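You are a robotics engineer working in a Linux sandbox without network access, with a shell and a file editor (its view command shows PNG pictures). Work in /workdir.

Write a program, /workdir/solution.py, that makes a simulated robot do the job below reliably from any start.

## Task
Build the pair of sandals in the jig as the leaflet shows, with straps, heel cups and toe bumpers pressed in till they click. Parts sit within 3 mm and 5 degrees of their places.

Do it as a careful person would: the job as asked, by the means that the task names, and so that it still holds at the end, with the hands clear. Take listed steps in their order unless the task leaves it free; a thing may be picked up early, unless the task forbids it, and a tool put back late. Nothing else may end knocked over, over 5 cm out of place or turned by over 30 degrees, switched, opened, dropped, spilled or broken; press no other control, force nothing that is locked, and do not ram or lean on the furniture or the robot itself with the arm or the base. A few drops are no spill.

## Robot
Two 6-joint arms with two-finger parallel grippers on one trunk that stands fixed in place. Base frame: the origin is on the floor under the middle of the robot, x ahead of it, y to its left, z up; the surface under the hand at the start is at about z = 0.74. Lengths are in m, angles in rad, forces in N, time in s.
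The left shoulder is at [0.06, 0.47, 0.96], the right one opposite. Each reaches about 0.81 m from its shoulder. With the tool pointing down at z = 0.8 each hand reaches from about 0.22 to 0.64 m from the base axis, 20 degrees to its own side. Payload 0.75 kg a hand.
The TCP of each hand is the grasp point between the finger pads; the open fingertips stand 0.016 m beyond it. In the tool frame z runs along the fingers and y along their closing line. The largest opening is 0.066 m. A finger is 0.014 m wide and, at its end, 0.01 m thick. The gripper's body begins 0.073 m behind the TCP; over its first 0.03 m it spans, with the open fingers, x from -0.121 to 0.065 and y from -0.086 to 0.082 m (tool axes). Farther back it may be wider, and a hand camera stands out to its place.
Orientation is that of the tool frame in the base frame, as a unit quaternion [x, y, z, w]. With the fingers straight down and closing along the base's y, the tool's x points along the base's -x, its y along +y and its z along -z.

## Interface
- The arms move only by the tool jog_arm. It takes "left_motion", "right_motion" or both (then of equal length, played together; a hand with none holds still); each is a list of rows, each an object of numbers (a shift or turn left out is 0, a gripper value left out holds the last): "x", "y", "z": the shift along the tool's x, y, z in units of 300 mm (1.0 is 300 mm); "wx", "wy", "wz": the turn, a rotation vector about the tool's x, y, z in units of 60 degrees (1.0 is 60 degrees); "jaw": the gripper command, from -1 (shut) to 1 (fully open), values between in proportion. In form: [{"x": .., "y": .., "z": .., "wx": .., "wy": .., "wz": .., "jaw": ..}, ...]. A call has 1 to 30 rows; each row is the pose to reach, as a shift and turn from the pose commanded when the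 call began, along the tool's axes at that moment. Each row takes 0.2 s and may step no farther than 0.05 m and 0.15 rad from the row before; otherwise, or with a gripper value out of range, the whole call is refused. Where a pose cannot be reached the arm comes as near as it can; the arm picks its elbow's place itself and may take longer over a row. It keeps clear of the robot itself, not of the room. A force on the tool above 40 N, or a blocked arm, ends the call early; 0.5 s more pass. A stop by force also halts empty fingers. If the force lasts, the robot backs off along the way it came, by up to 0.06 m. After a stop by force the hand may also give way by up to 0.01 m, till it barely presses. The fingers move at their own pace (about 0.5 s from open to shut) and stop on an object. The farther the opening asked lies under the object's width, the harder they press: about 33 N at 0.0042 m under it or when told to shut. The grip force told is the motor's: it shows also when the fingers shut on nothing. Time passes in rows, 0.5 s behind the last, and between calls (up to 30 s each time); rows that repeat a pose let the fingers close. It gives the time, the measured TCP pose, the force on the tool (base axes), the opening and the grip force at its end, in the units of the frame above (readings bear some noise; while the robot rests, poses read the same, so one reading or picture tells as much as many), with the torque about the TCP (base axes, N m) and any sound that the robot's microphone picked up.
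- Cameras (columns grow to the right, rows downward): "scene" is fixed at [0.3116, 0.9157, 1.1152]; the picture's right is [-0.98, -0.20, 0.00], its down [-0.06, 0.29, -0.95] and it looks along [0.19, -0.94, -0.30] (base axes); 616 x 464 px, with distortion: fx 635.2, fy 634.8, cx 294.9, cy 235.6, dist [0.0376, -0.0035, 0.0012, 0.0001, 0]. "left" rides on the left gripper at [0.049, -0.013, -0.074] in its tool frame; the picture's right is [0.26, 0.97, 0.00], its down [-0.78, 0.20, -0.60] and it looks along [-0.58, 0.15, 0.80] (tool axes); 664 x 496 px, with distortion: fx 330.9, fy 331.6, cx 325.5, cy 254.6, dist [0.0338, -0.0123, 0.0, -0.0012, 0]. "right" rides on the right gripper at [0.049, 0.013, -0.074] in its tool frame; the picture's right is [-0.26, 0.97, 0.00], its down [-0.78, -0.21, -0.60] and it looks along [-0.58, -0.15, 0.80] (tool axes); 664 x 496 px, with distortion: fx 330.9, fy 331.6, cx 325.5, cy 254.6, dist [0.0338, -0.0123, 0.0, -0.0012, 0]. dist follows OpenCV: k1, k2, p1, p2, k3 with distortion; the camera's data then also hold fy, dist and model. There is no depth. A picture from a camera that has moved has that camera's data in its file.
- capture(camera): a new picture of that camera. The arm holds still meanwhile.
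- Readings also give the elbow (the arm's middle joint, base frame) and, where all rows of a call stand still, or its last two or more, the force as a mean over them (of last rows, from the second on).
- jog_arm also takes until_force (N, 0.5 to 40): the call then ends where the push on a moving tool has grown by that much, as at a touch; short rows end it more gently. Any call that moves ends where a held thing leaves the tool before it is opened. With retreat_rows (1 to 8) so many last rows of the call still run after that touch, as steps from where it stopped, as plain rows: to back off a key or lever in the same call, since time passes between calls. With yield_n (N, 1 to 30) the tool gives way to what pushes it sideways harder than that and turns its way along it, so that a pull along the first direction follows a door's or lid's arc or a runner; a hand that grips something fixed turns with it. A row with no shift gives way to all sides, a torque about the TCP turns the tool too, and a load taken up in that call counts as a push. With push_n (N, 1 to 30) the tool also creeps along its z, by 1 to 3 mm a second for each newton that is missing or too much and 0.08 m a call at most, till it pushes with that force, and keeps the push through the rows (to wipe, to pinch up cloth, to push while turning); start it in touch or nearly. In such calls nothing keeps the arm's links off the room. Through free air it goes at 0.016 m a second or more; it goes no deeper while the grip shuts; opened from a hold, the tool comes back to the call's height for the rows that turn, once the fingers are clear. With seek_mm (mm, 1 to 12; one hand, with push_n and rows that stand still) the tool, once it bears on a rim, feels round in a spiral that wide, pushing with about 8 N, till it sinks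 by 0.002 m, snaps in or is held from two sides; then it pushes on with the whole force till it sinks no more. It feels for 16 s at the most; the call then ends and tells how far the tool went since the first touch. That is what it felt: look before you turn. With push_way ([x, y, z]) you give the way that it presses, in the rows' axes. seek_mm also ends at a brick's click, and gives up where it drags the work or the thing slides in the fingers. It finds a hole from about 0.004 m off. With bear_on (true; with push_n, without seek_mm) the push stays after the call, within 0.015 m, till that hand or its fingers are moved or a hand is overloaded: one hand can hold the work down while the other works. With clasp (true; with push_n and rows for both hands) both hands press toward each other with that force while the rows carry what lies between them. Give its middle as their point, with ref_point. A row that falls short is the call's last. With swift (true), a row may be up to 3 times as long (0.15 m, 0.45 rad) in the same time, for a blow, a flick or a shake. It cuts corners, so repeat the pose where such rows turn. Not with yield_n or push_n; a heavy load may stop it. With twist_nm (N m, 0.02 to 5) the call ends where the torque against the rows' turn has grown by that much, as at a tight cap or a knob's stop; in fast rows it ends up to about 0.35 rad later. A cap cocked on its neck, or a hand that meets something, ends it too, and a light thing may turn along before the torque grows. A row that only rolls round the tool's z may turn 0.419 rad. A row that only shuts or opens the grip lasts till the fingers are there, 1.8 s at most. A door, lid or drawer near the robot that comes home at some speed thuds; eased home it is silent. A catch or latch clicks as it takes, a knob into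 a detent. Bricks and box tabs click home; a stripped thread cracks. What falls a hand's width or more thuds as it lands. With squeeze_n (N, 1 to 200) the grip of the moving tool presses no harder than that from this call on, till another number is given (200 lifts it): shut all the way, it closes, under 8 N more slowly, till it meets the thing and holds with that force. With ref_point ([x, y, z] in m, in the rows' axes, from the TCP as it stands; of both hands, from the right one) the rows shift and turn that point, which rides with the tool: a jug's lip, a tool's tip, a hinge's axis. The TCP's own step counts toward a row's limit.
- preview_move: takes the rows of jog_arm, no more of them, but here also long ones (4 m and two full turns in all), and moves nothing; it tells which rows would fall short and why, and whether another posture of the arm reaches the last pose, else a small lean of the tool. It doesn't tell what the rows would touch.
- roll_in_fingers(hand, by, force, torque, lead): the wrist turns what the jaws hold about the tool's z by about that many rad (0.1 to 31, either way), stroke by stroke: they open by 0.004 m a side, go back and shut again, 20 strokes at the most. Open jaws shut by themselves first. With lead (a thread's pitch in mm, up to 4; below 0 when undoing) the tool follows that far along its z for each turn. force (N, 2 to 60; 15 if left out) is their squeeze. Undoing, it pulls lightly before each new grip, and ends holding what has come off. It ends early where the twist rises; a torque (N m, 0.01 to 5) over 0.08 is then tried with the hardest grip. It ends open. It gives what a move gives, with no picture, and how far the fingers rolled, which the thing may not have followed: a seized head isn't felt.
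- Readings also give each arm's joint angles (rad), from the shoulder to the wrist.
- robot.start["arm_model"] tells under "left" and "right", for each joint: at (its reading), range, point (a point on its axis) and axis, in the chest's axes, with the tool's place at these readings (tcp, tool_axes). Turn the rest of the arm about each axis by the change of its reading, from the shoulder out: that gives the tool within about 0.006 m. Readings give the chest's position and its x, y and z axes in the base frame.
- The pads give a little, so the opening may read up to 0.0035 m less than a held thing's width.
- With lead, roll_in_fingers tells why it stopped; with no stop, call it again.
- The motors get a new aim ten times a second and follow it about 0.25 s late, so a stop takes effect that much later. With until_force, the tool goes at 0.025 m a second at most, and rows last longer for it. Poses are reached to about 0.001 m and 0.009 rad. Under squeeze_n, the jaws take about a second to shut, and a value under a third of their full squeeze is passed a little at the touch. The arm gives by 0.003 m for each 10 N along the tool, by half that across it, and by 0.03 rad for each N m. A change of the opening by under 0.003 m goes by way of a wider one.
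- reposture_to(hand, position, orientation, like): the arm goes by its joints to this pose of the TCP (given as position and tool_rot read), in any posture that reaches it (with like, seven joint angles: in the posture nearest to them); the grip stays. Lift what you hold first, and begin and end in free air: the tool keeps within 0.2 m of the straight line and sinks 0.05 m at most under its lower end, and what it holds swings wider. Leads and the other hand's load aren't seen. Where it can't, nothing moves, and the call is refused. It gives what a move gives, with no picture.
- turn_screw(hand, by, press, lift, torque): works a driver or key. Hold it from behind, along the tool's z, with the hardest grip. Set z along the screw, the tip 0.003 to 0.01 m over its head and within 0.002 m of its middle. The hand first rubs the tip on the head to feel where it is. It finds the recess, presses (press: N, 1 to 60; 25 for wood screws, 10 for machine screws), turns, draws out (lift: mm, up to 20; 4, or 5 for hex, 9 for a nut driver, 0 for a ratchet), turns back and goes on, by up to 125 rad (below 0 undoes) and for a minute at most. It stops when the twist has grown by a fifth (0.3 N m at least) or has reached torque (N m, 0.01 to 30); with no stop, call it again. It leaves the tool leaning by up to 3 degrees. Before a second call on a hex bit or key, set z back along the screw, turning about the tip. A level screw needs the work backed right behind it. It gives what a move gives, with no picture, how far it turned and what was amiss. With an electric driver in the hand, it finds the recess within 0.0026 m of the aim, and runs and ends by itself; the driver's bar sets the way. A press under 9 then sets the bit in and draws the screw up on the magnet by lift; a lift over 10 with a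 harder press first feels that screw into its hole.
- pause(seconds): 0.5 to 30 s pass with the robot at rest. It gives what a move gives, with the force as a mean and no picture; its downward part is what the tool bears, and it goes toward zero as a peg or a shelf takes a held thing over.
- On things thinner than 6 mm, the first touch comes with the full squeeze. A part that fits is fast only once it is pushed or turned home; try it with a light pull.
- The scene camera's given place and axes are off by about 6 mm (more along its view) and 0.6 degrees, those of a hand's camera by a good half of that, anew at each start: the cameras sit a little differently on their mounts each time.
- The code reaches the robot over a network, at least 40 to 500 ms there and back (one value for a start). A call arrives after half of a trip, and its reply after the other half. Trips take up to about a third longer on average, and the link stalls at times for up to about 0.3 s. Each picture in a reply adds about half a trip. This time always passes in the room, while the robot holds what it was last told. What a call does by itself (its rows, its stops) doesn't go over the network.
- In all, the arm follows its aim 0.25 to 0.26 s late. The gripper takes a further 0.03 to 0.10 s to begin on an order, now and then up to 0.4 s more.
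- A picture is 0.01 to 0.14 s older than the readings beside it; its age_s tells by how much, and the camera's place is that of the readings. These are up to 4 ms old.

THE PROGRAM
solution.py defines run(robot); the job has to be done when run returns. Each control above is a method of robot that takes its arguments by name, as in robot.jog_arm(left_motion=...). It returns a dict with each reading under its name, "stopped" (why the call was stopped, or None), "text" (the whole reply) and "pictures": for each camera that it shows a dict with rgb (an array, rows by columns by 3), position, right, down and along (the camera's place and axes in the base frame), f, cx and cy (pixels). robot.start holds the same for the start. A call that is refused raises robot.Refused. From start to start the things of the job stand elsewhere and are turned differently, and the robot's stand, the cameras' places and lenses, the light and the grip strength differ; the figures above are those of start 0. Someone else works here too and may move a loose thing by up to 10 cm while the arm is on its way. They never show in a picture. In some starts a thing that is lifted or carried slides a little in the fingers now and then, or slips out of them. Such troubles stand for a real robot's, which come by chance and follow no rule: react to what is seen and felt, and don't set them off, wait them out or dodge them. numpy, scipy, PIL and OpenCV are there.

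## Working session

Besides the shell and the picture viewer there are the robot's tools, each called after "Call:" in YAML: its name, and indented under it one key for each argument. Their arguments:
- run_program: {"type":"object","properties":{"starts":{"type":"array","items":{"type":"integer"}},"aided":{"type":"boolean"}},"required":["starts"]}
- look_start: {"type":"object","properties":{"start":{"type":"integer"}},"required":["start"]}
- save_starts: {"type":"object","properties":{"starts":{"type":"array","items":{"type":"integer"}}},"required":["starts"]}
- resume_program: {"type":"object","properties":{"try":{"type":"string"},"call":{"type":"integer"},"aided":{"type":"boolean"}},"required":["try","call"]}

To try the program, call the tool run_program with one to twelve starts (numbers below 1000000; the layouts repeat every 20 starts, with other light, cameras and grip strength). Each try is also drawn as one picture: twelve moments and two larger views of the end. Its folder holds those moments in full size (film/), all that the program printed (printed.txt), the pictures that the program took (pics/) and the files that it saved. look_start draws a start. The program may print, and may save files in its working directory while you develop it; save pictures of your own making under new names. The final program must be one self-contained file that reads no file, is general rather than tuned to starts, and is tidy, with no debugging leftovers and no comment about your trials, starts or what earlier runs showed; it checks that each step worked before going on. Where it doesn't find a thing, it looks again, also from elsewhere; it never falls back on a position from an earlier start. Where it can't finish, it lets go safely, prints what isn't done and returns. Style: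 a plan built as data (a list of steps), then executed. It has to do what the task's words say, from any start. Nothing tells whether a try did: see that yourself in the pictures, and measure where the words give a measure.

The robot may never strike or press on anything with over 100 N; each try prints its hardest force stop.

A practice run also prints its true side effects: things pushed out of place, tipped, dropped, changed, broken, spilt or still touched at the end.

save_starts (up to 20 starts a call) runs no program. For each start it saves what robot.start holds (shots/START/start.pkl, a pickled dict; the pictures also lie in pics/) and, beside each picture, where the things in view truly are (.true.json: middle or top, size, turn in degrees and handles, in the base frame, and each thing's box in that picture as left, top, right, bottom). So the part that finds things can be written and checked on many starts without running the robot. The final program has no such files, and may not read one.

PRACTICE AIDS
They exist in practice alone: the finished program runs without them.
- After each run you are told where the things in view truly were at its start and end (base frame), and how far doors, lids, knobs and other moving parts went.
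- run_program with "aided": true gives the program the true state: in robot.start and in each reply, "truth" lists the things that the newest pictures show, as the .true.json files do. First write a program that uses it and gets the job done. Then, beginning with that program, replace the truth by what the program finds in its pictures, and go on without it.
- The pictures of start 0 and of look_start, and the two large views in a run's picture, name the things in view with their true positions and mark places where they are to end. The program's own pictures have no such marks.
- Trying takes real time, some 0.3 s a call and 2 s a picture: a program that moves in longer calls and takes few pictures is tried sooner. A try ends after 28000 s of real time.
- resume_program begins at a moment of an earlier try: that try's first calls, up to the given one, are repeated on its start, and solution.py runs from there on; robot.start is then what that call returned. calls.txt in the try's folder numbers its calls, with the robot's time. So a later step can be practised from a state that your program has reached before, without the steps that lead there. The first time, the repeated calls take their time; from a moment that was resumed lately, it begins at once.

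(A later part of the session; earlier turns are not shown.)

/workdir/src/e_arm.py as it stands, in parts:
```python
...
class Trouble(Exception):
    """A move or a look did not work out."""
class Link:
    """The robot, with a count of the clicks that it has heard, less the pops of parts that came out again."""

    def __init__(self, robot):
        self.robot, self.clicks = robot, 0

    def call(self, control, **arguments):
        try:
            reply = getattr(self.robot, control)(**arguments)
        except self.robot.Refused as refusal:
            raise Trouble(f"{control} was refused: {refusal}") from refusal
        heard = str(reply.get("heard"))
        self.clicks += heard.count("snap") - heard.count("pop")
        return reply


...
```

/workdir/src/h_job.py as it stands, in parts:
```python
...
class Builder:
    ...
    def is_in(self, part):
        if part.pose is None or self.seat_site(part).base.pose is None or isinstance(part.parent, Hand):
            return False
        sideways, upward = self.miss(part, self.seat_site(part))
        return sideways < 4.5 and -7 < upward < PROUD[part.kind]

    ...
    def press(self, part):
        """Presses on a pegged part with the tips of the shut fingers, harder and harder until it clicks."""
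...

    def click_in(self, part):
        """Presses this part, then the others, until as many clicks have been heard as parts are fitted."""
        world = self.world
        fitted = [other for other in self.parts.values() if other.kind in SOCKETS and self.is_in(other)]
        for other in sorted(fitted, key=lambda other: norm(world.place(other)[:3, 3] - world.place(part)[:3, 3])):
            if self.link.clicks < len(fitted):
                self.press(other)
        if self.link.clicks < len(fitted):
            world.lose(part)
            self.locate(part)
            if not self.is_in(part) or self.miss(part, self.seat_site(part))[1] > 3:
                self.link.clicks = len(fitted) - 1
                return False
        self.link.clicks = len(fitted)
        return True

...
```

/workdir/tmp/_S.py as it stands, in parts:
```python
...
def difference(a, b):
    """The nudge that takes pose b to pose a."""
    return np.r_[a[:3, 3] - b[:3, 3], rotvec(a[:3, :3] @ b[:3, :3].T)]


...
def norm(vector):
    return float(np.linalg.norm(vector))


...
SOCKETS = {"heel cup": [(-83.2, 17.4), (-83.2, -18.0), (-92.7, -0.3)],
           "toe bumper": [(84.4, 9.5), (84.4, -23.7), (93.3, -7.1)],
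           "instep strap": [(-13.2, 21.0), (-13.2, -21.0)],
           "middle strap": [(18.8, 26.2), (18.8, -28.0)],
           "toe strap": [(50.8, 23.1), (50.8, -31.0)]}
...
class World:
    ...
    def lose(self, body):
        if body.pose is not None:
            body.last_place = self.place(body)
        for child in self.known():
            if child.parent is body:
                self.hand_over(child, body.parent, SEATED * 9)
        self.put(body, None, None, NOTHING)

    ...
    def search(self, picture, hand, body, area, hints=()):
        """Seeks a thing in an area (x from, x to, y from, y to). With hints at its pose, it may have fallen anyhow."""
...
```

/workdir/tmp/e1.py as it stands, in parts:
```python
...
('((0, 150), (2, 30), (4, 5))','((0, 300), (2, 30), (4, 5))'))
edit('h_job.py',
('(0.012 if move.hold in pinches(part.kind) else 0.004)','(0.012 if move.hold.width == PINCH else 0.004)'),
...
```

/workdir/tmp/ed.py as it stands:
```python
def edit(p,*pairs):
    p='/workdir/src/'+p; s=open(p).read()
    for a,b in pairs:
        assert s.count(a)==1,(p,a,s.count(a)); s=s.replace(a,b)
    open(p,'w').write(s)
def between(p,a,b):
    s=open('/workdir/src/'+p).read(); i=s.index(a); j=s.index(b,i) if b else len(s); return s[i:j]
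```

```bash
cd /workdir && awk '/STEP check 1/{c++} c==1&&/STEP check -1/{exit} c==1' runs/027_start27/log.txt | grep -v "reach\b\|draw" | cut -c1-150 | head -50; echo; for s in 30 31; do awk '/STEP fit ball cushion 1/{f=1} /STEP fit heel cushion -1/{f=0} f' runs/027_start$s/log.txt | grep -v "reach\b\|draw" | cut -c1-150 | head -40; done
```

```text
[151] == STEP check 1
[156] check left heel cushion True 0.7
[156] check left shank True 0.9
[158] check left ball cushion False 0.42
[162] examine left ball cushion 0.82 [ 0.7 -0.5 -0.5 -0.6 -0.4 -0.3]
[164] examine left ball cushion 0.84 [-0.2  0.6  0.3  0.2 -0.9  0.9]
[164] located left ball cushion True [ 0.4907 -0.0044  0.753 ] [ -4.  26. 178.]
[164] plan left ball cushion left [ 0  0 14 22  0  0] (22, 3) cost 420 start 368 end 6 site 0 1
[164] plan left ball cushion left [ 0  0 14 22  0  0] (8, 3) cost 205 start 26 end 1 site 18 49
[166] seen 0.82 [-0.2 -0.2 -0.1  0.3 -0.   0.4]
[169] gap 0.021 0.022
[170] held 0.78 [-0.1 -0.   1.4  0.   0.5  0. ]
[177] sink -1 2 [-0.2  1.  -0.8  0.1 -0.  -0.4] 0
[179] placed left ball cushion [ 0.   0.9 -0.3 -0.1  0.  -0.7] 0.98 0
[183] examine left ball cushion 0.97 [ 0.2  0.   0.1 -0.2 -0.6 -0.2]
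[185] examine left ball cushion 0.98 [-0.4  0.2  0.   0.1  0.4 -0.1]
[185] located left ball cushion False [0.4394 0.1569 0.74  ] [ -0.  -0. 150.]
[185] plan left ball cushion left [ 0  0 14 22  0  0] (22, 0) cost 13 start 6 end 6 site 0 1
[187] seen 0.96 [ 0.2  0.  -0.   0.  -0.  -0.2]
[191] gap 0.0208 0.022
[192] held 0.95 [ 0.4 -0.  -0.1  0.  -0.2  0. ]
[199] hover 2 [-0.4 -0.1  9.7 -0.1  0.1 -0. ] 0.94
[200] sink 2.5 1.5 [-0.6 -0.3  2.3  0.2 -0.1 -0.2] 0
[201] sink 0 4 [ 0.9 -1.4  0.9 -0.4 -0.1  0.3] 0
[203] placed left ball cushion [ 1.2 -0.2 -0.6  0.3 -0.4 -0.1] 0.94 0

[127] == STEP fit ball cushion 1
[127] plan left ball cushion left [ 0  0 14 22  0  0] (20, 0) cost 11 start 5 end 5 site 0 1
[130] seen 0.98 [-0.5 -0.   0.  -0.  -0.  -1.6]
[132] gap 0.0209 0.022
[133] held 0.94 [ 0.  -0.   1.3  0.  -0.3  0. ]
[143] hover 3 [-1.1  1.3  9.9  0.   0.2  0.2] 0.92
[147] hover 2 [ 0.5  0.6 10.   0.1  0.2  0.4] 0.93
[148] sink 2.5 1.5 [ 0.2  0.1  3.7 -0.1 -0.2  0.3] 0
[149] sink 0 4 [-0.4 -0.8  0.4 -0.1  0.1 -0. ] 0
[151] placed left ball cushion [  1.   -2.3   3.4 -17.8  -3.1   0.5] 0.89 0
[155] examine left ball cushion 0.91 [ 0.3 -0.5 -0.3 -0.5  0.1 -1. ]
[157] examine left ball cushion 0.87 [-0.4  0.4  0.2  0.2 -0.1  0.3]
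[157] located left ball cushion True [0.5118 0.0009 0.7533] [-18.  -2.   0.]
[157] plan left ball cushion left [ 0  0 14 22  0  0] (20, 3) cost 420 start 369 end 5 site 0 1
[157] plan left ball cushion left [ 0  0 14 22  0  0] (2, 3) cost 241 start 46 end 19 site 18 49
[159] seen 0.89 [-0.5 -0.1  0.1 -0.   0.6  0.1]
[161] gap 0.0211 0.022
[162] held 0.79 [-0.5  0.  -0.4 -0.  -0.7 -0. ]
[170] sink -1 2 [ 1.3  0.5  0.2  0.2 -0.2 -0.1] 0
[172] placed left ball cushion [ 1.   0.  -0.4  0.2 -0.1 -0.4] 0.99 0
[176] examine left ball cushion 0.97 [ 0.4 -0.2 -0.2 -0.2 -0.1  0.2]
[180] examine left ball cushion 0.98 [-0.6  0.3  0.2  0.1  0.3 -0.1]
[180] located left ball cushion False [0.4389 0.1643 0.74  ] [ -0.  -0. 150.]
[180] plan left ball cushion left [ 0  0 14 22  0  0] (20, 0) cost 11 start 5 end 6 site 0 1
[182] seen 0.97 [ 0.1  0.2 -0.   0.  -0.  -0.2]
[185] gap 0.021 0.022
[186] held 0.94 [-0.5 -0.   0.3  0.  -0.   0. ]
[193] hover 2 [ 0.2  0.9 13.1 -0.2 -0.3  0.1] 0.93
[194] sink 2.5 1.5 [ 1.2 -1.8  6.1 -0.2 -0.  -0.2] 0
[195] sink 2.5 2 [-0.5 -1.2  5.4 -0.2  0.  -0.4] 0
[196] sink 2.5 2 [ 0.3  0.6 -0.5  0.2  0.  -0.2] 0
[197] sink 0 4 [-0.6  1.5  0.6  0.   0.4  0.2] 0
[199] placed left ball cushion [ 0.9  0.3 -0.3  0.5  0.3 -0. ] 0.95 0
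[111] == STEP fit ball cushion 1
[111] plan left ball cushion left [ 0  0 14 22  0  0] (22, 0) cost 14 start 7 end 7 site 0 1
[114] seen 0.98 [-0.  -0.3  0.   0.  -0.   0.2]
[117] gap 0.021 0.022
[118] held 0.94 [-0.9  0.  -1.7 -0.  -0.   0. ]
[125] hover 2 [ 0.8 -0.9 11.4 -0.4 -0.   0.1] 0.91
[129] hover 2 [-0.9  0.2  9.6 -0.1  0.1 -0.1] 0.94
[130] sink 2.5 1.5 [ 0.7 -1.4  6.2 -0.  -0.3 -0.1] 0
[131] sink 2.5 2 [-0.1  0.2  5.  -0.3 -0.2 -0.1] 0
[132] sink 2.5 2 [ 1.2  0.6  1.7  0.1  0.2 -0. ] 0
[133] sink 0 4 [ 2.2 -1.4  6.2 -0.5 -0.5  0.1] 0
[134] sink 0 8 [-0.3  0.1 -0.2  0.4 -0.1 -0.3] 0
[136] placed left ball cushion [  1.1  -1.3   2.4 -13.7  -1.7   1. ] 0.88 0
[140] examine left ball cushion 0.89 [ 0.2 -0.3 -0.2 -0.4  0.4 -0.6]
[142] examine left ball cushion 0.87 [-0.3  0.4  0.3 -0.1  0.2 -0.2]
[142] located left ball cushion True [0.5095 0.0061 0.7524] [-16.  -1.   1.]
[142] plan left ball cushion left [ 0  0 14 22  0  0] (22, 3) cost 417 start 366 end 7 site 0 1
[142] plan left ball cushion left [ 0  0 14 22  0  0] (10, 3) cost 203 start 25 end 0 site 18 49
[145] seen 0.86 [-0.3  0.  -0.   0.6  0.3  0.2]
[147] gap 0.0206 0.022
[148] held 0.82 [ 0.4 -0.  -0.4  0.   0.1  0. ]
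[155] sink -1 2 [-0.3  0.6  1.1  0.1  0.1  0.1] 0
[157] placed left ball cushion [ 0.3  0.2 -0.3 -0.3  0.1  0. ] 0.98 0
[161] examine left ball cushion 0.98 [ 0.1 -0.1  0.1 -0.1 -0.  -0.4]
[163] examine left ball cushion 0.98 [-0.4  0.5  0.2  0.2  0.5 -0.3]
[163] located left ball cushion False [0.4192 0.1481 0.74  ] [ -0.  -0. 150.]
[163] plan left ball cushion left [ 0  0 14 22  0  0] (22, 0) cost 13 start 6 end 7 site 0 1
[165] seen 0.98 [ 0.  -0.1 -0.   0.  -0.  -0.2]
[167] gap 0.0208 0.022
[168] held 0.93 [ 1.3 -0.   0.1  0.  -0.3  0. ]
[174] hover 1 [-0.7  0.   8.1  0.1  0.1 -0.1] 0.94
[175] sink 2.5 1.5 [ 1.4 -2.6  7.3 -0.5 -0.4 -0.1] 0
[176] sink 2.5 2 [-0.5  0.1  4.4 -0.5 -0.5 -0.3] 0
[177] sink 2.5 2 [-0.4  0.5  0.   0.2 -0.  -0. ] 0
[178] sink 0 4 [ 1.7 -1.  -0.  -0.3 -0.2  0. ] 0
[180] placed left ball cushion [ 1.   0.3 -0.1 -0.1 -0.3 -0.3] 0.96 0
```

```bash
cd /workdir && awk '/STEP fit ball cushion 1/{f=1} /STEP fit heel cushion -1/{f=0} f' runs/027_start27/log.txt | cut -c1-150 | head -20; grep -h "placed.*cushion" runs/02[047]_*/log.txt | python -c "
import sys,re,numpy as np,collections
D=collections.defaultdict(list)
for l in sys.stdin:
    m=re.search(r'placed (.*) \[(.*)\] ([\d.]+)',l); D[m.group(1)].append([float(x) for x in m.group(2).split()]+[float(m.group(3))])
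np.set_printoptions(suppress=True,precision=1,linewidth=200)
for k,v in D.items():
    v=np.array(v); t=np.hypot(v[:,3],v[:,4]); print(k,len(v),'tilted>3:',(t>3).sum(),'lowq',(v[:,6]<.6).sum()); print(v[(t>3)|(v[:,6]<.6)])
"
```

```text
[98] == STEP fit ball cushion 1
[98] plan left ball cushion left [ 0  0 14 22  0  0] (-20, 0) cost 84 start 30 end 54 site 0 1
[100] seen 0.97 [-0.7  0.6  0.   0.  -0.  -1.4]
[101] reach [-0.9 -0.4  1.  -0.1  0.  -0.2]
[102] gap 0.0208 0.022
[103] held 0.85 [ 1.3 -0.  -0.1  0.  -0.1  0. ]
[113] hover 3 [ 0.5  0.1 11.8 -0.1  0.1  0.1] 0.89
[114] sink 2.5 1.5 [-0.8  1.1 -1.1  0.5  0.3 -0. ] 0
[115] sink 0 4 [ 0.1 -1.5  1.4 -0.  -0.2 -0.2] 0
[116] sink 0 8 [-1.   0.9 -0.2 -0.1  0.6  0.6] 0
[118] placed left ball cushion [-1.2  3.1 -0.1 -0.3  1.2  2.1] 0.8 0
left heel cushion 35 tilted>3: 0 lowq 0
[]
left ball cushion 43 tilted>3: 2 lowq 1
[[ -1.2   2.7   1.8  -0.3   1.5  -0.6   0.6]
 [  1.   -2.3   3.4 -17.8  -3.1   0.5   0.9]
 [  1.1  -1.3   2.4 -13.7  -1.7   1.    0.9]]
right heel cushion 35 tilted>3: 0 lowq 1
[[ 0.8 -0.1 -2.3  0.1  0.4 -0.1  0.5]]
right ball cushion 35 tilted>3: 0 lowq 0
[]
```

```bash
cd /workdir/tmp && python - <<'E'
from ed import edit
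edit('e_arm.py',('''    """The robot, with a count of the clicks that it has heard, less the pops of parts that came out again."""

    def __init__(self, robot):
        self.robot, self.clicks = robot, 0
''','''    """The robot, with counts of the pops of parts that came out, and of the clicks that it has heard less those."""

    def __init__(self, robot):
        self.robot, self.clicks, self.pops = robot, 0, 0
'''),('''        self.clicks += heard.count("snap") - heard.count("pop")
''','''        self.pops += heard.count("pop")
        self.clicks += heard.count("snap") - heard.count("pop")
'''))
edit('h_job.py',('''    def click_in(self, part):
        """Presses this part, then the others, until as many clicks have been heard as parts are fitted."""
        world = self.world
        fitted = [other for other in self.parts.values() if other.kind in SOCKETS and self.is_in(other)]
        for other in sorted(fitted, key=lambda other: norm(world.place(other)[:3, 3] - world.place(part)[:3, 3])):
            if self.link.clicks < len(fitted):
                self.press(other)
        if self.link.clicks < len(fitted):
            world.lose(part)
''','''    def press_round(self, fitted, first, restarts=4):
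        """Presses parts, from the first outward, until each has clicked. After a pop it begins anew from there."""
        place = self.world.place(first)
        for part in sorted(fitted, key=lambda other: norm(difference(self.world.place(other), place)[:3])):
            if self.link.clicks >= len(fitted):
                return
            pops = self.link.pops
            self.press(part)
            if self.link.pops > pops:
                if not restarts:
                    raise Trouble(f"the {part} does not stay clicked in")
                return self.press_round(fitted, part, restarts - 1)

    def click_in(self, part):
        """Sees to it that as many clicks have been heard as parts are fitted. Tells whether this part is home."""
        fitted = [other for other in self.parts.values() if other.kind in SOCKETS and self.is_in(other)]
        self.press_round(fitted, part)
        if self.link.clicks < len(fitted):
            self.world.lose(part)
'''))
E
cd .. && python mk.py '[(["toe strap","middle strap","instep strap"],1),(["heel cup","toe bumper"],1),(["shank","ball cushion","heel cushion"],1)]'
```

```text
1981 lines
```

Call:
run_program:
  starts: [25,41,42,43,44,46,47,48,49,52,53,54]
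  aided: true

```text
start 25: the program ran to its end; ended at 1163 s after 555 calls; force stops 0; side effects: none; picture: runs/028_start25/film.png
truly, at the start (base frame, m): left outsole middle [0.505, 0.134, 0.746], turned 5.0 degrees; left footbed middle [0.428, 0.262, 0.746], turned -4.0 degrees; heel cushion middle [0.47, 0.394, 0.75], turned 30.0 degrees; ball cushion middle [0.459, 0.344, 0.75], turned 7.0 degrees; shank middle [0.573, 0.373, 0.747], turned -25.0 degrees; right outsole middle [0.475, -0.237, 0.746], turned 7.0 degrees; right footbed middle [0.449, -0.364, 0.746], turned -1.0 degrees; heel cushion middle [0.44, -0.492, 0.75], turned -12.0 degrees; ball cushion middle [0.431, -0.434, 0.75], turned -28.0 degrees; shank middle [0.553, -0.467, 0.747], turned 14.0 degrees; heel cup middle [0.64, -0.007, 0.77], turned 0.0 degrees; toe bumper middle [0.64, 0.076, 0.762], turned 0.0 degrees; instep strap middle [0.64, 0.159, 0.777], turned 0.0 degrees; middle strap middle [0.64, 0.242, 0.772], turned 0.0 degrees; toe strap middle [0.64, 0.325, 0.768], turned 0.0 degrees; heel cup middle [0.64, -0.093, 0.77], turned 0.0 degrees
truly, at the end (base frame, m): left outsole middle [0.464, 0.01, 0.751], turned 0.0 degrees; left footbed middle [0.464, 0.01, 0.763], turned 1.0 degrees; heel cushion middle [0.4, 0.011, 0.76], turned 38.0 degrees; ball cushion middle [0.501, 0.011, 0.76], turned 0.0 degrees; right outsole middle [0.464, -0.11, 0.751], turned -1.0 degrees; right footbed middle [0.464, -0.11, 0.763], turned -1.0 degrees; heel cushion middle [0.4, -0.112, 0.76], turned -21.0 degrees; ball cushion middle [0.501, -0.111, 0.76], turned -1.0 degrees; heel cup middle [0.378, 0.011, 0.777], turned 0.0 degrees; toe bumper middle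 [0.551, 0.006, 0.769], turned 1.0 degrees; instep strap middle [0.451, 0.012, 0.784], turned 1.0 degrees; middle strap middle [0.483, 0.012, 0.779], turned 1.0 degrees; toe strap middle [0.515, 0.009, 0.774], turned 1.0 degrees; heel cup middle [0.378, -0.111, 0.777], turned 0.0 degrees; toe bumper middle [0.551, -0.106, 0.769], turned 0.0 degrees; instep strap middle [0.451, -0.112, 0.784], turned -1.0 degrees
Trouble: the right shank slipped from the fingers. Trouble: the right heel cup slipped from the fingers. Trouble: the left toe strap slipped from the fingers. Both sandals are built.
calls 555 pics 149 real 1660 cpu 223

start 41: the program ran to its end; ended at 1079 s after 531 calls; force stops 0; side effects: none; picture: runs/028_start41/film.png
truly, at the start (base frame, m): left outsole middle [0.469, 0.135, 0.746], turned 1.0 degrees; left footbed middle [0.428, 0.257, 0.746], turned 8.0 degrees; heel cushion middle [0.356, 0.366, 0.75], turned 2.0 degrees; ball cushion middle [0.415, 0.388, 0.75], turned 22.0 degrees; shank middle [0.585, 0.354, 0.747], turned -19.0 degrees; right outsole middle [0.451, -0.249, 0.746], turned 2.0 degrees; right footbed middle [0.438, -0.359, 0.746], turned 10.0 degrees; heel cushion middle [0.386, -0.485, 0.75], turned -12.0 degrees; ball cushion middle [0.437, -0.47, 0.75], turned 3.0 degrees; shank middle [0.557, -0.475, 0.747], turned 11.0 degrees; heel cup middle [0.64, -0.007, 0.77], turned 0.0 degrees; toe bumper middle [0.64, 0.076, 0.762], turned 0.0 degrees; instep strap middle [0.64, 0.159, 0.777], turned 0.0 degrees; middle strap middle [0.64, 0.242, 0.772], turned 0.0 degrees; toe strap middle [0.64, 0.325, 0.768], turned 0.0 degrees; heel cup middle [0.64, -0.093, 0.77], turned 0.0 degrees
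truly, at the end (base frame, m): left outsole middle [0.464, 0.01, 0.751], turned 0.0 degrees; left footbed middle [0.464, 0.01, 0.763], turned 1.0 degrees; heel cushion middle [0.4, 0.012, 0.76], turned 10.0 degrees; ball cushion middle [0.501, 0.01, 0.76], turned 1.0 degrees; right outsole middle [0.464, -0.11, 0.751], turned -1.0 degrees; right footbed middle [0.464, -0.11, 0.763], turned -1.0 degrees; heel cushion middle [0.4, -0.112, 0.76], turned -13.0 degrees; ball cushion middle [0.501, -0.11, 0.76], turned -1.0 degrees; heel cup middle [0.378, 0.012, 0.777], turned 1.0 degrees; toe bumper middle [0.551, 0.006, 0.769], turned 0.0 degrees; instep strap middle [0.451, 0.013, 0.784], turned 1.0 degrees; middle strap middle [0.483, 0.012, 0.779], turned 1.0 degrees; toe strap middle [0.515, 0.009, 0.774], turned 0.0 degrees; heel cup middle [0.378, -0.111, 0.777], turned 0.0 degrees; toe bumper middle [0.551, -0.106, 0.769], turned 0.0 degrees; instep strap middle [0.451, -0.112, 0.784], turned -1.0 degrees
Trouble: the left shank slipped from the fingers. Trouble: the left heel cup slipped from the fingers. Trouble: the left middle strap slipped from the fingers. Both sandals are built.
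calls 531 pics 137 real 1506 cpu 178

start 42: the program ran to its end; ended at 1106 s after 539 calls; force stops 0; side effects: none; picture: runs/028_start42/film.png
truly, at the start (base frame, m): left outsole middle [0.439, 0.132, 0.746], turned -3.0 degrees; left footbed middle [0.439, 0.242, 0.746], turned 9.0 degrees; heel cushion middle [0.36, 0.371, 0.75], turned 4.0 degrees; ball cushion middle [0.477, 0.375, 0.75], turned -14.0 degrees; shank middle [0.573, 0.323, 0.747], turned 23.0 degrees; right outsole middle [0.46, -0.241, 0.746], turned -2.0 degrees; right footbed middle [0.455, -0.344, 0.746], turned -2.0 degrees; heel cushion middle [0.427, -0.468, 0.75], turned -11.0 degrees; ball cushion middle [0.479, -0.49, 0.75], turned 9.0 degrees; shank middle [0.562, -0.458, 0.747], turned -6.0 degrees; heel cup middle [0.64, -0.007, 0.77], turned 0.0 degrees; toe bumper middle [0.64, 0.076, 0.762], turned 0.0 degrees; instep strap middle [0.64, 0.159, 0.777], turned 0.0 degrees; middle strap middle [0.64, 0.242, 0.772], turned 0.0 degrees; toe strap middle [0.64, 0.325, 0.768], turned 0.0 degrees; heel cup middle [0.64, -0.093, 0.77], turned 0.0 degrees
truly, at the end (base frame, m): left outsole middle [0.464, 0.01, 0.751], turned 0.0 degrees; left footbed middle [0.464, 0.01, 0.763], turned 1.0 degrees; heel cushion middle [0.4, 0.012, 0.76], turned -97.0 degrees; ball cushion middle [0.501, 0.01, 0.76], turned 0.0 degrees; right outsole middle [0.464, -0.11, 0.751], turned 0.0 degrees; right footbed middle [0.464, -0.111, 0.763], turned 0.0 degrees; heel cushion middle [0.399, -0.112, 0.76], turned -21.0 degrees; ball cushion middle [0.5, -0.111, 0.76], turned 0.0 degrees; heel cup middle [0.378, 0.011, 0.777], turned 1.0 degrees; toe bumper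 middle [0.551, 0.006, 0.769], turned 1.0 degrees; instep strap middle [0.451, 0.012, 0.784], turned 1.0 degrees; middle strap middle [0.483, 0.012, 0.779], turned 1.0 degrees; toe strap middle [0.515, 0.009, 0.774], turned 1.0 degrees; heel cup middle [0.378, -0.112, 0.777], turned -1.0 degrees; toe bumper middle [0.551, -0.106, 0.769], turned 0.0 degrees; instep strap middle [0.451, -0.113, 0.784], turned 0.0 degrees
Trouble: the left heel cushion slipped from the fingers. Trouble: the right heel cushion slipped from the fingers. Trouble: the left toe bumper slipped from the fingers. Both sandals are built.
calls 539 pics 136 real 1574 cpu 178

start 43: the program ran to its end; ended at 1312 s after 630 calls; force stops 0; side effects: none; picture: runs/028_start43/film.png
truly, at the start (base frame, m): left outsole middle [0.492, 0.15, 0.746], turned -1.0 degrees; left footbed middle [0.443, 0.256, 0.746], turned 0.0 degrees; heel cushion middle [0.406, 0.362, 0.75], turned 16.0 degrees; ball cushion middle [0.451, 0.355, 0.75], turned 1.0 degrees; shank middle [0.5, 0.391, 0.747], turned 6.0 degrees; right outsole middle [0.437, -0.227, 0.746], turned 0.0 degrees; right footbed middle [0.434, -0.37, 0.746], turned -3.0 degrees; heel cushion middle [0.37, -0.441, 0.75], turned -4.0 degrees; ball cushion middle [0.415, -0.487, 0.75], turned 11.0 degrees; shank middle [0.529, -0.485, 0.747], turned -4.0 degrees; heel cup middle [0.64, -0.007, 0.77], turned 0.0 degrees; toe bumper middle [0.64, 0.076, 0.762], turned 0.0 degrees; instep strap middle [0.64, 0.159, 0.777], turned 0.0 degrees; middle strap middle [0.64, 0.242, 0.772], turned 0.0 degrees; toe strap middle [0.64, 0.325, 0.768], turned 0.0 degrees; heel cup middle [0.64, -0.093, 0.77], turned 0.0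 degrees
truly, at the end (base frame, m): left outsole middle [0.464, 0.01, 0.751], turned 1.0 degrees; left footbed middle [0.464, 0.01, 0.763], turned 1.0 degrees; heel cushion middle [0.399, 0.012, 0.76], turned 23.0 degrees; ball cushion middle [0.5, 0.01, 0.76], turned 2.0 degrees; right outsole middle [0.465, -0.109, 0.751], turned 0.0 degrees; right footbed middle [0.465, -0.11, 0.763], turned 0.0 degrees; heel cushion middle [0.4, -0.112, 0.76], turned -8.0 degrees; ball cushion middle [0.501, -0.11, 0.76], turned -1.0 degrees; heel cup middle [0.378, 0.011, 0.777], turned -1.0 degrees; toe bumper middle [0.551, 0.006, 0.769], turned 0.0 degrees; instep strap middle [0.451, 0.012, 0.784], turned 1.0 degrees; middle strap middle [0.483, 0.012, 0.779], turned 1.0 degrees; toe strap middle [0.515, 0.009, 0.774], turned 1.0 degrees; heel cup middle [0.379, -0.111, 0.777], turned 0.0 degrees; toe bumper middle [0.552, -0.105, 0.769], turned -1.0 degrees; instep strap middle [0.451, -0.112, 0.784], turned 0.0 degrees
Trouble: the right ball cushion slipped from the fingers. Trouble: the right toe bumper slipped from the fingers. Trouble: the right toe strap slipped from the fingers. Trouble: the right instep strap does not stay clicked in. Both sandals are built.
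calls 630 pics 156 real 2108 cpu 194

start 44: the program ran to its end; ended at 1364 s after 613 calls; force stops 0; side effects: none; picture: runs/028_start44/film.png
truly, at the start (base frame, m): left outsole middle [0.489, 0.149, 0.746], turned 4.0 degrees; left footbed middle [0.496, 0.268, 0.746], turned -5.0 degrees; heel cushion middle [0.356, 0.262, 0.75], turned -23.0 degrees; ball cushion middle [0.459, 0.361, 0.75], turned -21.0 degrees; shank middle [0.559, 0.366, 0.747], turned -14.0 degrees; right outsole middle [0.507, -0.221, 0.746], turned 0.0 degrees; right footbed middle [0.437, -0.356, 0.746], turned -12.0 degrees; heel cushion middle [0.438, -0.493, 0.75], turned 9.0 degrees; ball cushion middle [0.579, -0.432, 0.75], turned 9.0 degrees; shank middle [0.534, -0.471, 0.747], turned 2.0 degrees; heel cup middle [0.64, -0.007, 0.77], turned 0.0 degrees; toe bumper middle [0.64, 0.076, 0.762], turned 0.0 degrees; instep strap middle [0.64, 0.159, 0.777], turned 0.0 degrees; middle strap middle [0.64, 0.242, 0.772], turned 0.0 degrees; toe strap middle [0.64, 0.325, 0.768], turned 0.0 degrees; heel cup middle [0.64, -0.093, 0.77], turned 0.0 degrees
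truly, at the end (base frame, m): left outsole middle [0.464, 0.01, 0.751], turned 0.0 degrees; left footbed middle [0.464, 0.011, 0.763], turned 0.0 degrees; heel cushion middle [0.399, 0.012, 0.76], turned -22.0 degrees; ball cushion middle [0.501, 0.01, 0.76], turned 1.0 degrees; right outsole middle [0.464, -0.11, 0.751], turned -1.0 degrees; right footbed middle [0.464, -0.11, 0.763], turned -1.0 degrees; heel cushion middle [0.399, -0.112, 0.76], turned 0.0 degrees; ball cushion middle [0.5, -0.111, 0.76], turned -1.0 degrees; heel cup middle [0.378, 0.012, 0.777], turned 0.0 degrees; toe bumper middle [0.551, 0.006, 0.769], turned 0.0 degrees; instep strap middle [0.451, 0.013, 0.784], turned 1.0 degrees; middle strap middle [0.483, 0.012, 0.779], turned 0.0 degrees; toe strap middle [0.515, 0.009, 0.774], turned 0.0 degrees; heel cup middle [0.378, -0.111, 0.777], turned -1.0 degrees; toe bumper middle [0.551, -0.106, 0.769], turned -1.0 degrees; instep strap middle [0.451, -0.112, 0.784], turned -1.0 degrees
Trouble: the right ball cushion slipped from the fingers. Trouble: the right heel cup slipped from the fingers. Trouble: the left middle strap slipped from the fingers. Both sandals are built.
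calls 613 pics 154 real 2253 cpu 200

start 46: the program ran to its end; ended at 1069 s after 516 calls; force stops 0; side effects: none; picture: runs/028_start46/film.png
truly, at the start (base frame, m): left outsole middle [0.429, 0.13, 0.746], turned -1.0 degrees; left footbed middle [0.458, 0.257, 0.746], turned -10.0 degrees; heel cushion middle [0.354, 0.383, 0.75], turned -20.0 degrees; ball cushion middle [0.424, 0.341, 0.75], turned -4.0 degrees; shank middle [0.483, 0.336, 0.747], turned -10.0 degrees; right outsole middle [0.458, -0.247, 0.746], turned 6.0 degrees; right footbed middle [0.459, -0.367, 0.746], turned 1.0 degrees; heel cushion middle [0.378, -0.457, 0.75], turned 15.0 degrees; ball cushion middle [0.441, -0.483, 0.75], turned -20.0 degrees; shank middle [0.463, -0.435, 0.747], turned -7.0 degrees; heel cup middle [0.64, -0.007, 0.77], turned 0.0 degrees; toe bumper middle [0.64, 0.076, 0.762], turned 0.0 degrees; instep strap middle [0.64, 0.159, 0.777], turned 0.0 degrees; middle strap middle [0.64, 0.242, 0.772], turned 0.0 degrees; toe strap middle [0.64, 0.325, 0.768], turned 0.0 degrees; heel cup middle [0.64, -0.093, 0.77], turned 0.0 degrees
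truly, at the end (base frame, m): left outsole middle [0.464, 0.01, 0.751], turned 0.0 degrees; left footbed middle [0.464, 0.011, 0.763], turned 0.0 degrees; heel cushion middle [0.4, 0.012, 0.76], turned -22.0 degrees; ball cushion middle [0.501, 0.01, 0.76], turned 2.0 degrees; right outsole middle [0.464, -0.11, 0.751], turned -1.0 degrees; right footbed middle [0.464, -0.11, 0.763], turned -1.0 degrees; heel cushion middle [0.4, -0.112, 0.76], turned 0.0 degrees; heel cup middle [0.378, 0.012, 0.777], turned 0.0 degrees; toe bumper middle [0.551, 0.006, 0.769], turned 0.0 degrees; instep strap middle [0.451, 0.013, 0.784], turned 1.0 degrees; middle strap middle [0.483, 0.012, 0.779], turned 1.0 degrees; toe strap middle [0.515, 0.009, 0.774], turned 0.0 degrees; heel cup middle [0.378, -0.111, 0.777], turned 1.0 degrees; toe bumper middle [0.551, -0.106, 0.769], turned 0.0 degrees; instep strap middle [0.451, -0.112, 0.784], turned -1.0 degrees; middle strap middle [0.483, -0.112, 0.779], turned -1.0 degrees
Trouble: the left heel cup slipped from the fingers. Trouble: the left heel cup slipped from the fingers. Trouble: the left middle strap slipped from the fingers. Both sandals are built.
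calls 516 pics 132 real 1466 cpu 184

start 47: the program ran to its end; ended at 1161 s after 565 calls; force stops 0; side effects: none; picture: runs/028_start47/film.png
truly, at the start (base frame, m): left outsole middle [0.469, 0.154, 0.746], turned 2.0 degrees; left footbed middle [0.444, 0.272, 0.746], turned -2.0 degrees; heel cushion middle [0.38, 0.354, 0.75], turned 39.0 degrees; ball cushion middle [0.452, 0.356, 0.75], turned -20.0 degrees; shank middle [0.558, 0.369, 0.747], turned -18.0 degrees; right outsole middle [0.5, -0.239, 0.746], turned 8.0 degrees; right footbed middle [0.426, -0.35, 0.746], turned 3.0 degrees; heel cushion middle [0.365, -0.44, 0.75], turned 24.0 degrees; ball cushion middle [0.501, -0.48, 0.75], turned -36.0 degrees; shank middle [0.589, -0.435, 0.747], turned 23.0 degrees; heel cup middle [0.64, -0.007, 0.77], turned 0.0 degrees; toe bumper middle [0.64, 0.076, 0.762], turned 0.0 degrees; instep strap middle [0.64, 0.159, 0.777], turned 0.0 degrees; middle strap middle [0.64, 0.242, 0.772], turned 0.0 degrees; toe strap middle [0.64, 0.325, 0.768], turned 0.0 degrees; heel cup middle [0.64, -0.093, 0.77], turned 0.0 degrees
truly, at the end (base frame, m): left outsole middle [0.464, 0.01, 0.751], turned 0.0 degrees; left footbed middle [0.464, 0.01, 0.763], turned 0.0 degrees; heel cushion middle [0.399, 0.012, 0.76], turned 46.0 degrees; ball cushion middle [0.5, 0.011, 0.76], turned -180.0 degrees; right outsole middle [0.464, -0.111, 0.751], turned 0.0 degrees; right footbed middle [0.464, -0.111, 0.763], turned 0.0 degrees; heel cushion middle [0.4, -0.113, 0.76], turned 19.0 degrees; ball cushion middle [0.501, -0.111, 0.76], turned -1.0 degrees; heel cup middle [0.378, 0.012, 0.777], turned 1.0 degrees; toe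 bumper middle [0.551, 0.006, 0.769], turned 1.0 degrees; instep strap middle [0.451, 0.013, 0.784], turned 1.0 degrees; middle strap middle [0.483, 0.012, 0.779], turned 1.0 degrees; toe strap middle [0.515, 0.009, 0.774], turned 1.0 degrees; heel cup middle [0.378, -0.112, 0.777], turned 0.0 degrees; instep strap middle [0.451, -0.113, 0.784], turned 180.0 degrees; middle strap middle [0.483, -0.112, 0.779], turned 0.0 degrees
Trouble: the left ball cushion slipped from the fingers. Trouble: the right heel cup slipped from the fingers. Trouble: the right instep strap slipped from the fingers. Both sandals are built.
calls 565 pics 140 real 1592 cpu 181

start 48: the program ran to its end; ended at 1035 s after 517 calls; force stops 0; side effects: none; picture: runs/028_start48/film.png
truly, at the start (base frame, m): left outsole middle [0.478, 0.139, 0.746], turned 5.0 degrees; left footbed middle [0.453, 0.261, 0.746], turned -9.0 degrees; heel cushion middle [0.342, 0.339, 0.75], turned -11.0 degrees; ball cushion middle [0.443, 0.379, 0.75], turned 19.0 degrees; shank middle [0.531, 0.371, 0.747], turned -14.0 degrees; right outsole middle [0.442, -0.24, 0.746], turned 10.0 degrees; right footbed middle [0.437, -0.37, 0.746], turned -2.0 degrees; heel cushion middle [0.469, -0.489, 0.75], turned 3.0 degrees; ball cushion middle [0.412, -0.483, 0.75], turned -3.0 degrees; shank middle [0.592, -0.449, 0.747], turned -16.0 degrees; heel cup middle [0.64, -0.007, 0.77], turned 0.0 degrees; toe bumper middle [0.64, 0.076, 0.762], turned 0.0 degrees; instep strap middle [0.64, 0.159, 0.777], turned 0.0 degrees; middle strap middle [0.64, 0.242, 0.772], turned 0.0 degrees; toe strap middle [0.64, 0.325, 0.768], turned 0.0 degrees; heel cup middle [0.64, -0.093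, 0.77], turned 0.0 degrees
truly, at the end (base frame, m): left outsole middle [0.464, 0.01, 0.751], turned 0.0 degrees; left footbed middle [0.464, 0.01, 0.763], turned 0.0 degrees; heel cushion middle [0.4, 0.012, 0.76], turned -7.0 degrees; ball cushion middle [0.501, 0.01, 0.76], turned 1.0 degrees; right outsole middle [0.464, -0.11, 0.751], turned -1.0 degrees; right footbed middle [0.464, -0.11, 0.763], turned -1.0 degrees; heel cushion middle [0.4, -0.112, 0.76], turned 0.0 degrees; ball cushion middle [0.501, -0.11, 0.76], turned -1.0 degrees; heel cup middle [0.378, 0.012, 0.777], turned 0.0 degrees; toe bumper middle [0.551, 0.006, 0.769], turned 1.0 degrees; instep strap middle [0.451, 0.012, 0.784], turned 1.0 degrees; middle strap middle [0.483, 0.011, 0.779], turned 0.0 degrees; toe strap middle [0.515, 0.009, 0.774], turned 0.0 degrees; heel cup middle [0.378, -0.111, 0.777], turned 1.0 degrees; toe bumper middle [0.551, -0.106, 0.769], turned -1.0 degrees; instep strap middle [0.451, -0.112, 0.784], turned 0.0 degrees
Trouble: the left ball cushion slipped from the fingers. Trouble: the left toe bumper slipped from the fingers. Both sandals are built.
calls 517 pics 141 real 1487 cpu 178

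start 49: the program ran to its end; ended at 1289 s after 550 calls; force stops 0; side effects: none; picture: runs/028_start49/film.png
truly, at the start (base frame, m): left outsole middle [0.46, 0.138, 0.746], turned 0.0 degrees; left footbed middle [0.492, 0.268, 0.746], turned -4.0 degrees; heel cushion middle [0.427, 0.387, 0.75], turned -26.0 degrees; ball cushion middle [0.352, 0.229, 0.75], turned 10.0 degrees; shank middle [0.488, 0.346, 0.747], turned -21.0 degrees; right outsole middle [0.461, -0.247, 0.746], turned 6.0 degrees; right footbed middle [0.436, -0.361, 0.746], turned 0.0 degrees; heel cushion middle [0.371, -0.467, 0.75], turned -35.0 degrees; ball cushion middle [0.434, -0.45, 0.75], turned 21.0 degrees; shank middle [0.574, -0.432, 0.747], turned -14.0 degrees; heel cup middle [0.64, -0.007, 0.77], turned 0.0 degrees; toe bumper middle [0.64, 0.076, 0.762], turned 0.0 degrees; instep strap middle [0.64, 0.159, 0.777], turned 0.0 degrees; middle strap middle [0.64, 0.242, 0.772], turned 0.0 degrees; toe strap middle [0.64, 0.325, 0.768], turned 0.0 degrees; heel cup middle [0.64, -0.093, 0.77], turned 0.0 degrees
truly, at the end (base frame, m): left outsole middle [0.464, 0.009, 0.751], turned 0.0 degrees; left footbed middle [0.464, 0.009, 0.763], turned 0.0 degrees; heel cushion middle [0.399, 0.011, 0.76], turned -23.0 degrees; ball cushion middle [0.501, 0.009, 0.76], turned 0.0 degrees; right outsole middle [0.464, -0.11, 0.751], turned -1.0 degrees; right footbed middle [0.464, -0.11, 0.763], turned -1.0 degrees; heel cushion middle [0.399, -0.112, 0.76], turned -31.0 degrees; ball cushion middle [0.5, -0.111, 0.76], turned -2.0 degrees; heel cup middle [0.378, 0.012, 0.777], turned 0.0 degrees; toe bumper middle [0.551, 0.004, 0.769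], turned 0.0 degrees; instep strap middle [0.451, 0.012, 0.784], turned -179.0 degrees; middle strap middle [0.483, 0.011, 0.779], turned 0.0 degrees; toe strap middle [0.515, 0.008, 0.774], turned 0.0 degrees; heel cup middle [0.378, -0.111, 0.777], turned -1.0 degrees; toe bumper middle [0.551, -0.106, 0.769], turned -1.0 degrees; instep strap middle [0.451, -0.112, 0.784], turned -1.0 degrees
Trouble: the left shank slipped from the fingers. Trouble: the left instep strap slipped from the fingers. Both sandals are built.
calls 550 pics 140 real 1704 cpu 169

start 52: the program ran to its end; ended at 1216 s after 558 calls; force stops 0; side effects: none; picture: runs/028_start52/film.png
truly, at the start (base frame, m): left outsole middle [0.478, 0.139, 0.746], turned 1.0 degrees; left footbed middle [0.478, 0.243, 0.746], turned 2.0 degrees; heel cushion middle [0.374, 0.376, 0.75], turned 20.0 degrees; ball cushion middle [0.455, 0.384, 0.75], turned 32.0 degrees; shank middle [0.569, 0.313, 0.747], turned 23.0 degrees; right outsole middle [0.454, -0.242, 0.746], turned -6.0 degrees; right footbed middle [0.486, -0.355, 0.746], turned -5.0 degrees; heel cushion middle [0.352, -0.455, 0.75], turned -21.0 degrees; ball cushion middle [0.456, -0.476, 0.75], turned 25.0 degrees; shank middle [0.527, -0.463, 0.747], turned 8.0 degrees; heel cup middle [0.64, -0.007, 0.77], turned 0.0 degrees; toe bumper middle [0.64, 0.076, 0.762], turned 0.0 degrees; instep strap middle [0.64, 0.159, 0.777], turned 0.0 degrees; middle strap middle [0.64, 0.242, 0.772], turned 0.0 degrees; toe strap middle [0.64, 0.325, 0.768], turned 0.0 degrees; heel cup middle [0.64, -0.093, 0.77], turned 0.0 degrees
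truly, at the end (base frame, m): left outsole middle [0.464, 0.01, 0.751], turned 0.0 degrees; left footbed middle [0.464, 0.01, 0.763], turned 1.0 degrees; heel cushion middle [0.399, 0.012, 0.76], turned 23.0 degrees; ball cushion middle [0.5, 0.011, 0.76], turned 1.0 degrees; right outsole middle [0.465, -0.11, 0.751], turned -1.0 degrees; right footbed middle [0.465, -0.11, 0.763], turned -1.0 degrees; heel cushion middle [0.4, -0.111, 0.76], turned -23.0 degrees; ball cushion middle [0.501, -0.11, 0.76], turned 0.0 degrees; heel cup middle [0.378, 0.011, 0.777], turned 0.0 degrees; toe bumper middle [0.551, 0.006, 0.769], turned 1.0 degrees; instep strap middle [0.451, 0.012, 0.784], turned 1.0 degrees; middle strap middle [0.483, 0.012, 0.779], turned 0.0 degrees; toe strap middle [0.515, 0.009, 0.774], turned 1.0 degrees; heel cup middle [0.378, -0.111, 0.777], turned 0.0 degrees; toe bumper middle [0.551, -0.106, 0.769], turned 0.0 degrees; instep strap middle [0.451, -0.112, 0.784], turned -1.0 degrees
Trouble: the right heel cushion slipped from the fingers. Trouble: the right toe strap slipped from the fingers. Both sandals are built.
calls 558 pics 139 real 1679 cpu 176

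start 53: the program ran to its end; ended at 1115 s after 559 calls; force stops 0; side effects: none; picture: runs/028_start53/film.png
truly, at the start (base frame, m): left outsole middle [0.494, 0.12, 0.746], turned 0.0 degrees; left footbed middle [0.479, 0.258, 0.746], turned -8.0 degrees; heel cushion middle [0.47, 0.383, 0.75], turned 24.0 degrees; ball cushion middle [0.402, 0.384, 0.75], turned -11.0 degrees; shank middle [0.505, 0.329, 0.747], turned 2.0 degrees; right outsole middle [0.491, -0.242, 0.746], turned 8.0 degrees; right footbed middle [0.454, -0.353, 0.746], turned 5.0 degrees; heel cushion middle [0.347, -0.449, 0.75], turned -14.0 degrees; ball cushion middle [0.431, -0.457, 0.75], turned 10.0 degrees; shank middle [0.581, -0.428, 0.747], turned 11.0 degrees; heel cup middle [0.64, -0.007, 0.77], turned 0.0 degrees; toe bumper middle [0.64, 0.076, 0.762], turned 0.0 degrees; instep strap middle [0.64, 0.159, 0.777], turned 0.0 degrees; middle strap middle [0.64, 0.242, 0.772], turned 0.0 degrees; toe strap middle [0.64, 0.325, 0.768], turned 0.0 degrees; heel cup middle [0.64, -0.093, 0.77], turned 0.0 degrees
truly, at the end (base frame, m): left outsole middle [0.464, 0.01, 0.751], turned 0.0 degrees; left footbed middle [0.464, 0.01, 0.763], turned 1.0 degrees; heel cushion middle [0.4, 0.012, 0.76], turned 34.0 degrees; ball cushion middle [0.501, 0.01, 0.76], turned -178.0 degrees; right outsole middle [0.464, -0.11, 0.751], turned 0.0 degrees; right footbed middle [0.464, -0.11, 0.763], turned 0.0 degrees; heel cushion middle [0.399, -0.112, 0.76], turned -45.0 degrees; ball cushion middle [0.5, -0.11, 0.76], turned -1.0 degrees; heel cup middle [0.378, 0.012, 0.777], turned 1.0 degrees; toe bumper middle [0.551, 0.006, 0.769], turned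 0.0 degrees; instep strap middle [0.451, 0.013, 0.784], turned 0.0 degrees; middle strap middle [0.483, 0.012, 0.779], turned 1.0 degrees; toe strap middle [0.515, 0.009, 0.774], turned 1.0 degrees; heel cup middle [0.378, -0.112, 0.777], turned 0.0 degrees; toe bumper middle [0.551, -0.106, 0.769], turned 0.0 degrees; instep strap middle [0.451, -0.113, 0.784], turned 0.0 degrees
Trouble: the left shank slipped from the fingers. Trouble: the left middle strap slipped from the fingers. Both sandals are built.
calls 559 pics 149 real 1593 cpu 175

start 54: the program ran to its end; ended at 1131 s after 553 calls; force stops 0; side effects: none; picture: runs/028_start54/film.png
truly, at the start (base frame, m): left outsole middle [0.471, 0.141, 0.746], turned -1.0 degrees; left footbed middle [0.46, 0.255, 0.746], turned 6.0 degrees; heel cushion middle [0.387, 0.351, 0.75], turned -1.0 degrees; ball cushion middle [0.476, 0.376, 0.75], turned -4.0 degrees; shank middle [0.544, 0.348, 0.747], turned -2.0 degrees; right outsole middle [0.489, -0.232, 0.746], turned -5.0 degrees; right footbed middle [0.477, -0.334, 0.746], turned -2.0 degrees; heel cushion middle [0.42, -0.465, 0.75], turned -28.0 degrees; ball cushion middle [0.475, -0.485, 0.75], turned -36.0 degrees; shank middle [0.577, -0.47, 0.747], turned -11.0 degrees; heel cup middle [0.64, -0.007, 0.77], turned 0.0 degrees; toe bumper middle [0.64, 0.076, 0.762], turned 0.0 degrees; instep strap middle [0.64, 0.159, 0.777], turned 0.0 degrees; middle strap middle [0.64, 0.242, 0.772], turned 0.0 degrees; toe strap middle [0.64, 0.325, 0.768], turned 0.0 degrees; heel cup middle [0.64, -0.093, 0.77], turned 0.0 degrees
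truly, at the end (base frame, m): left outsole middle [0.464, 0.01, 0.751], turned 0.0 degrees; left footbed middle [0.464, 0.011, 0.763], turned 0.0 degrees; heel cushion middle [0.399, 0.013, 0.76], turned 0.0 degrees; ball cushion middle [0.501, 0.01, 0.76], turned 1.0 degrees; right outsole middle [0.464, -0.11, 0.751], turned 0.0 degrees; right footbed middle [0.464, -0.11, 0.763], turned 0.0 degrees; heel cushion middle [0.399, -0.113, 0.76], turned -37.0 degrees; ball cushion middle [0.5, -0.11, 0.76], turned 0.0 degrees; heel cup middle [0.378, 0.012, 0.777], turned 0.0 degrees; toe bumper middle [0.551, 0.006, 0.769], turned 1.0 degrees; instep strap middle [0.451, 0.013, 0.784], turned 0.0 degrees; middle strap middle [0.483, 0.012, 0.779], turned 0.0 degrees; toe strap middle [0.515, 0.009, 0.774], turned 0.0 degrees; heel cup middle [0.378, -0.112, 0.777], turned 0.0 degrees; toe bumper middle [0.551, -0.105, 0.769], turned 0.0 degrees; instep strap middle [0.451, -0.113, 0.784], turned 0.0 degrees
Trouble: the left footbed slipped from the fingers. Trouble: the left toe bumper slipped from the fingers. Trouble: the right toe strap slipped from the fingers. Both sandals are built.
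calls 553 pics 142 real 1534 cpu 172
```

```bash
cd /workdir && python - <<'E'
import cv2,numpy as np,glob
ims=[]
for s in (46,47):
    im=cv2.imread(f'runs/028_start{s}/film.png'); print(im.shape); ims.append(im[int(im.shape[0]*.58):])
cv2.imwrite('tmp/m1.png',np.vstack(ims))
E
awk '/STEP fit instep strap -1/{f=1} f' runs/028_start43/log.txt | grep -v "reach\b\|draw\|check" | cut -c1-110 | head -70
```

```text
(1000, 1280, 3)
(1000, 1280, 3)
[476] == STEP fit instep strap -1
[476] plan right instep strap right [ 0  0 14 48  0  0] (10, 0) cost 1 start 1 end 1 site 0 1
[479] seen 0.82 [-0. -0.  0.  0. -0.  0.]
[481] gap 0.0475 0.048
[482] held 0.76 [-1.2 -0.1 -4.  -0.4  0.1 -0.4]
[493] hover 1 [-0.   0.1 20.9 -0.   0.1 -0.1] 0.75
[494] sink 13.03 1.5 [ 0.1  0.  12.8  0.1 -0.1 -0.1] 9
   !! [495] None pop, snap  [0.6, 0.5, -0.2] [1.7, 0.5, 10.1]
[495] sink 0 5 [ 0.5  0.1  0.5  0.1 -0.2  0.1] 9
[496] sink 0 9 [ 0.4 -0.   0.2 -0.  -0.1 -0. ] 9
[498] placed right instep strap [ 0.2 -0.   1.2  0.1 -0.3 -0.1] 0.81 9
[501] press right instep strap 0.81 [0.9 0.3 8.1]
[502]   pushed 5 [-0.1 -1.1 -0.6] 9
[503]   pushed 10 [ 0.  -0.5 -0.8] 9
[504]   pushed 16 [-0.8 -0.6 -1.5] 9
   !! [505] None pop  [0.9, 0.0, 0.5] [-2.4, -2.1, 21.9]
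[505]   pushed 22 [-0.5 -0.6 -1.5] 8
[509] press right instep strap 0.82 [ 0.5 -0.9  7.7]
   !! [510] None snap  [0.2, -0.1, -0.2] [-1.9, -1.2, 8.5]
[510]   pushed 5 [-1.9 -0.8 -0.9] 9
[514] press right middle strap 0.82 [0.8 0.8 7.6]
[515]   pushed 5 [-0.5 -0.2 -0.7] 9
[516]   pushed 10 [-0.1 -0.6 -0.4] 9
[517]   pushed 16 [ 0.3 -0.4 -0.7] 9
   !! [518] None pop  [-0.6, -0.5, 0.7] [-1.0, -0.4, 14.5]
[518]   pushed 22 [-2.  -0.2 -0.9] 8
[522] press right middle strap 0.79 [0.5 0.1 7.4]
   !! [523] None snap  [-0.1, 0.0, -0.4] [-0.4, -1.7, 7.6]
[523]   pushed 5 [-0.8 -0.6 -1. ] 9
[527] press right instep strap 0.82 [0.6 0.3 7.5]
[528]   pushed 5 [-1.  -0.2 -0.8] 9
[529]   pushed 10 [-1.1  0.2 -0.9] 9
[530]   pushed 16 [ 1.1 -0.5 -1.3] 9
   !! [531] None pop  [0.4, 0.1, -0.4] [3.1, 2.8, 14.4]
[531]   pushed 22 [-0.2 -1.5 -1.7] 8
[535] press right instep strap 0.83 [0.6 0.3 7.7]
   !! [536] None snap  [-0.6, -0.5, -0.1] [-0.2, -1.6, 9.1]
[536]   pushed 5 [-1.4 -1.3 -0.6] 9
[540] press right middle strap 0.8 [0.2 0.1 5.5]
[541]   pushed 5 [-1.  -1.2 -0.7] 9
[542]   pushed 10 [-0.8 -2.1 -1.3] 9
[543]   pushed 16 [-0.9 -1.3 -2. ] 9
   !! [544] None pop  [-0.6, -0.6, 0.3] [4.0, 2.1, 15.8]
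[544]   pushed 22 [-1.5 -1.3 -2.2] 8
[548] press right middle strap 0.81 [ 0.9 -0.4  7.1]
   !! [549] None snap  [0.7, -0.4, -0.2] [-0.7, -1.2, 9.7]
[549]   pushed 5 [-1.5 -0.7 -1.4] 9
[553] press right instep strap 0.81 [-0.5  0.5  7.2]
   !! [554] None pop  [-0.2, 0.1, -0.4] [0.4, -1.6, 9.2]
[554]   pushed 5 [-0.9 -1.2 -1.5] 8
[555]   pushed 10 [-0.9 -0.9 -2.3] 8
   !! [556] None snap  [0.0, 0.1, 0.9] [-0.6, -1.0, 8.6]
[556]   pushed 16 [-1.  -0.8 -1. ] 9
[557]   pushed 22 [-0.9 -1.4 -2.3] 9
Trouble: the right instep strap does not stay clicked in.
[563] examine right instep strap 0.84 [-0.1  0.2 -0.3  0.5 -0.   0.5]
[565] examine right instep strap 0.87 [ 0.   0.1 -0.   0.1  0.1 -0.6]
[565] located right instep strap True [ 0.4637 -0.1055  0.7697] [-0. -0. -0.]
[568] press right instep strap 0.79 [ 0.4 -0.   5.9]
[569]   pushed 5 [-1.3 -0.9 -0.8] 9
[570]   pushed 10 [-0.8 -1.2 -1.8] 9
[571]   pushed 16 [-1.5 -1.4 -1.6] 9
[572]   pushed 22 [-1.2 -1.3 -1.7] 9
[576] press right middle strap 0.81 [ 0.2 -0.2  7.3]
[577]   pushed 5 [-1.1 -1.2 -1.4] 9
[578]   pushed 10 [-0.6 -1.7 -1.3] 9
[579]   pushed 16 [-1.1 -0.8 -2. ] 9
[580]   pushed 22 [-1.  -1.  -2.1] 9
   !! [581] None pop  [0.5, 0.2, -0.8] [0.7, 0.4, -2.3]
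[584] press right middle strap 0.8 [ 0.8 -1.   7.2]
```

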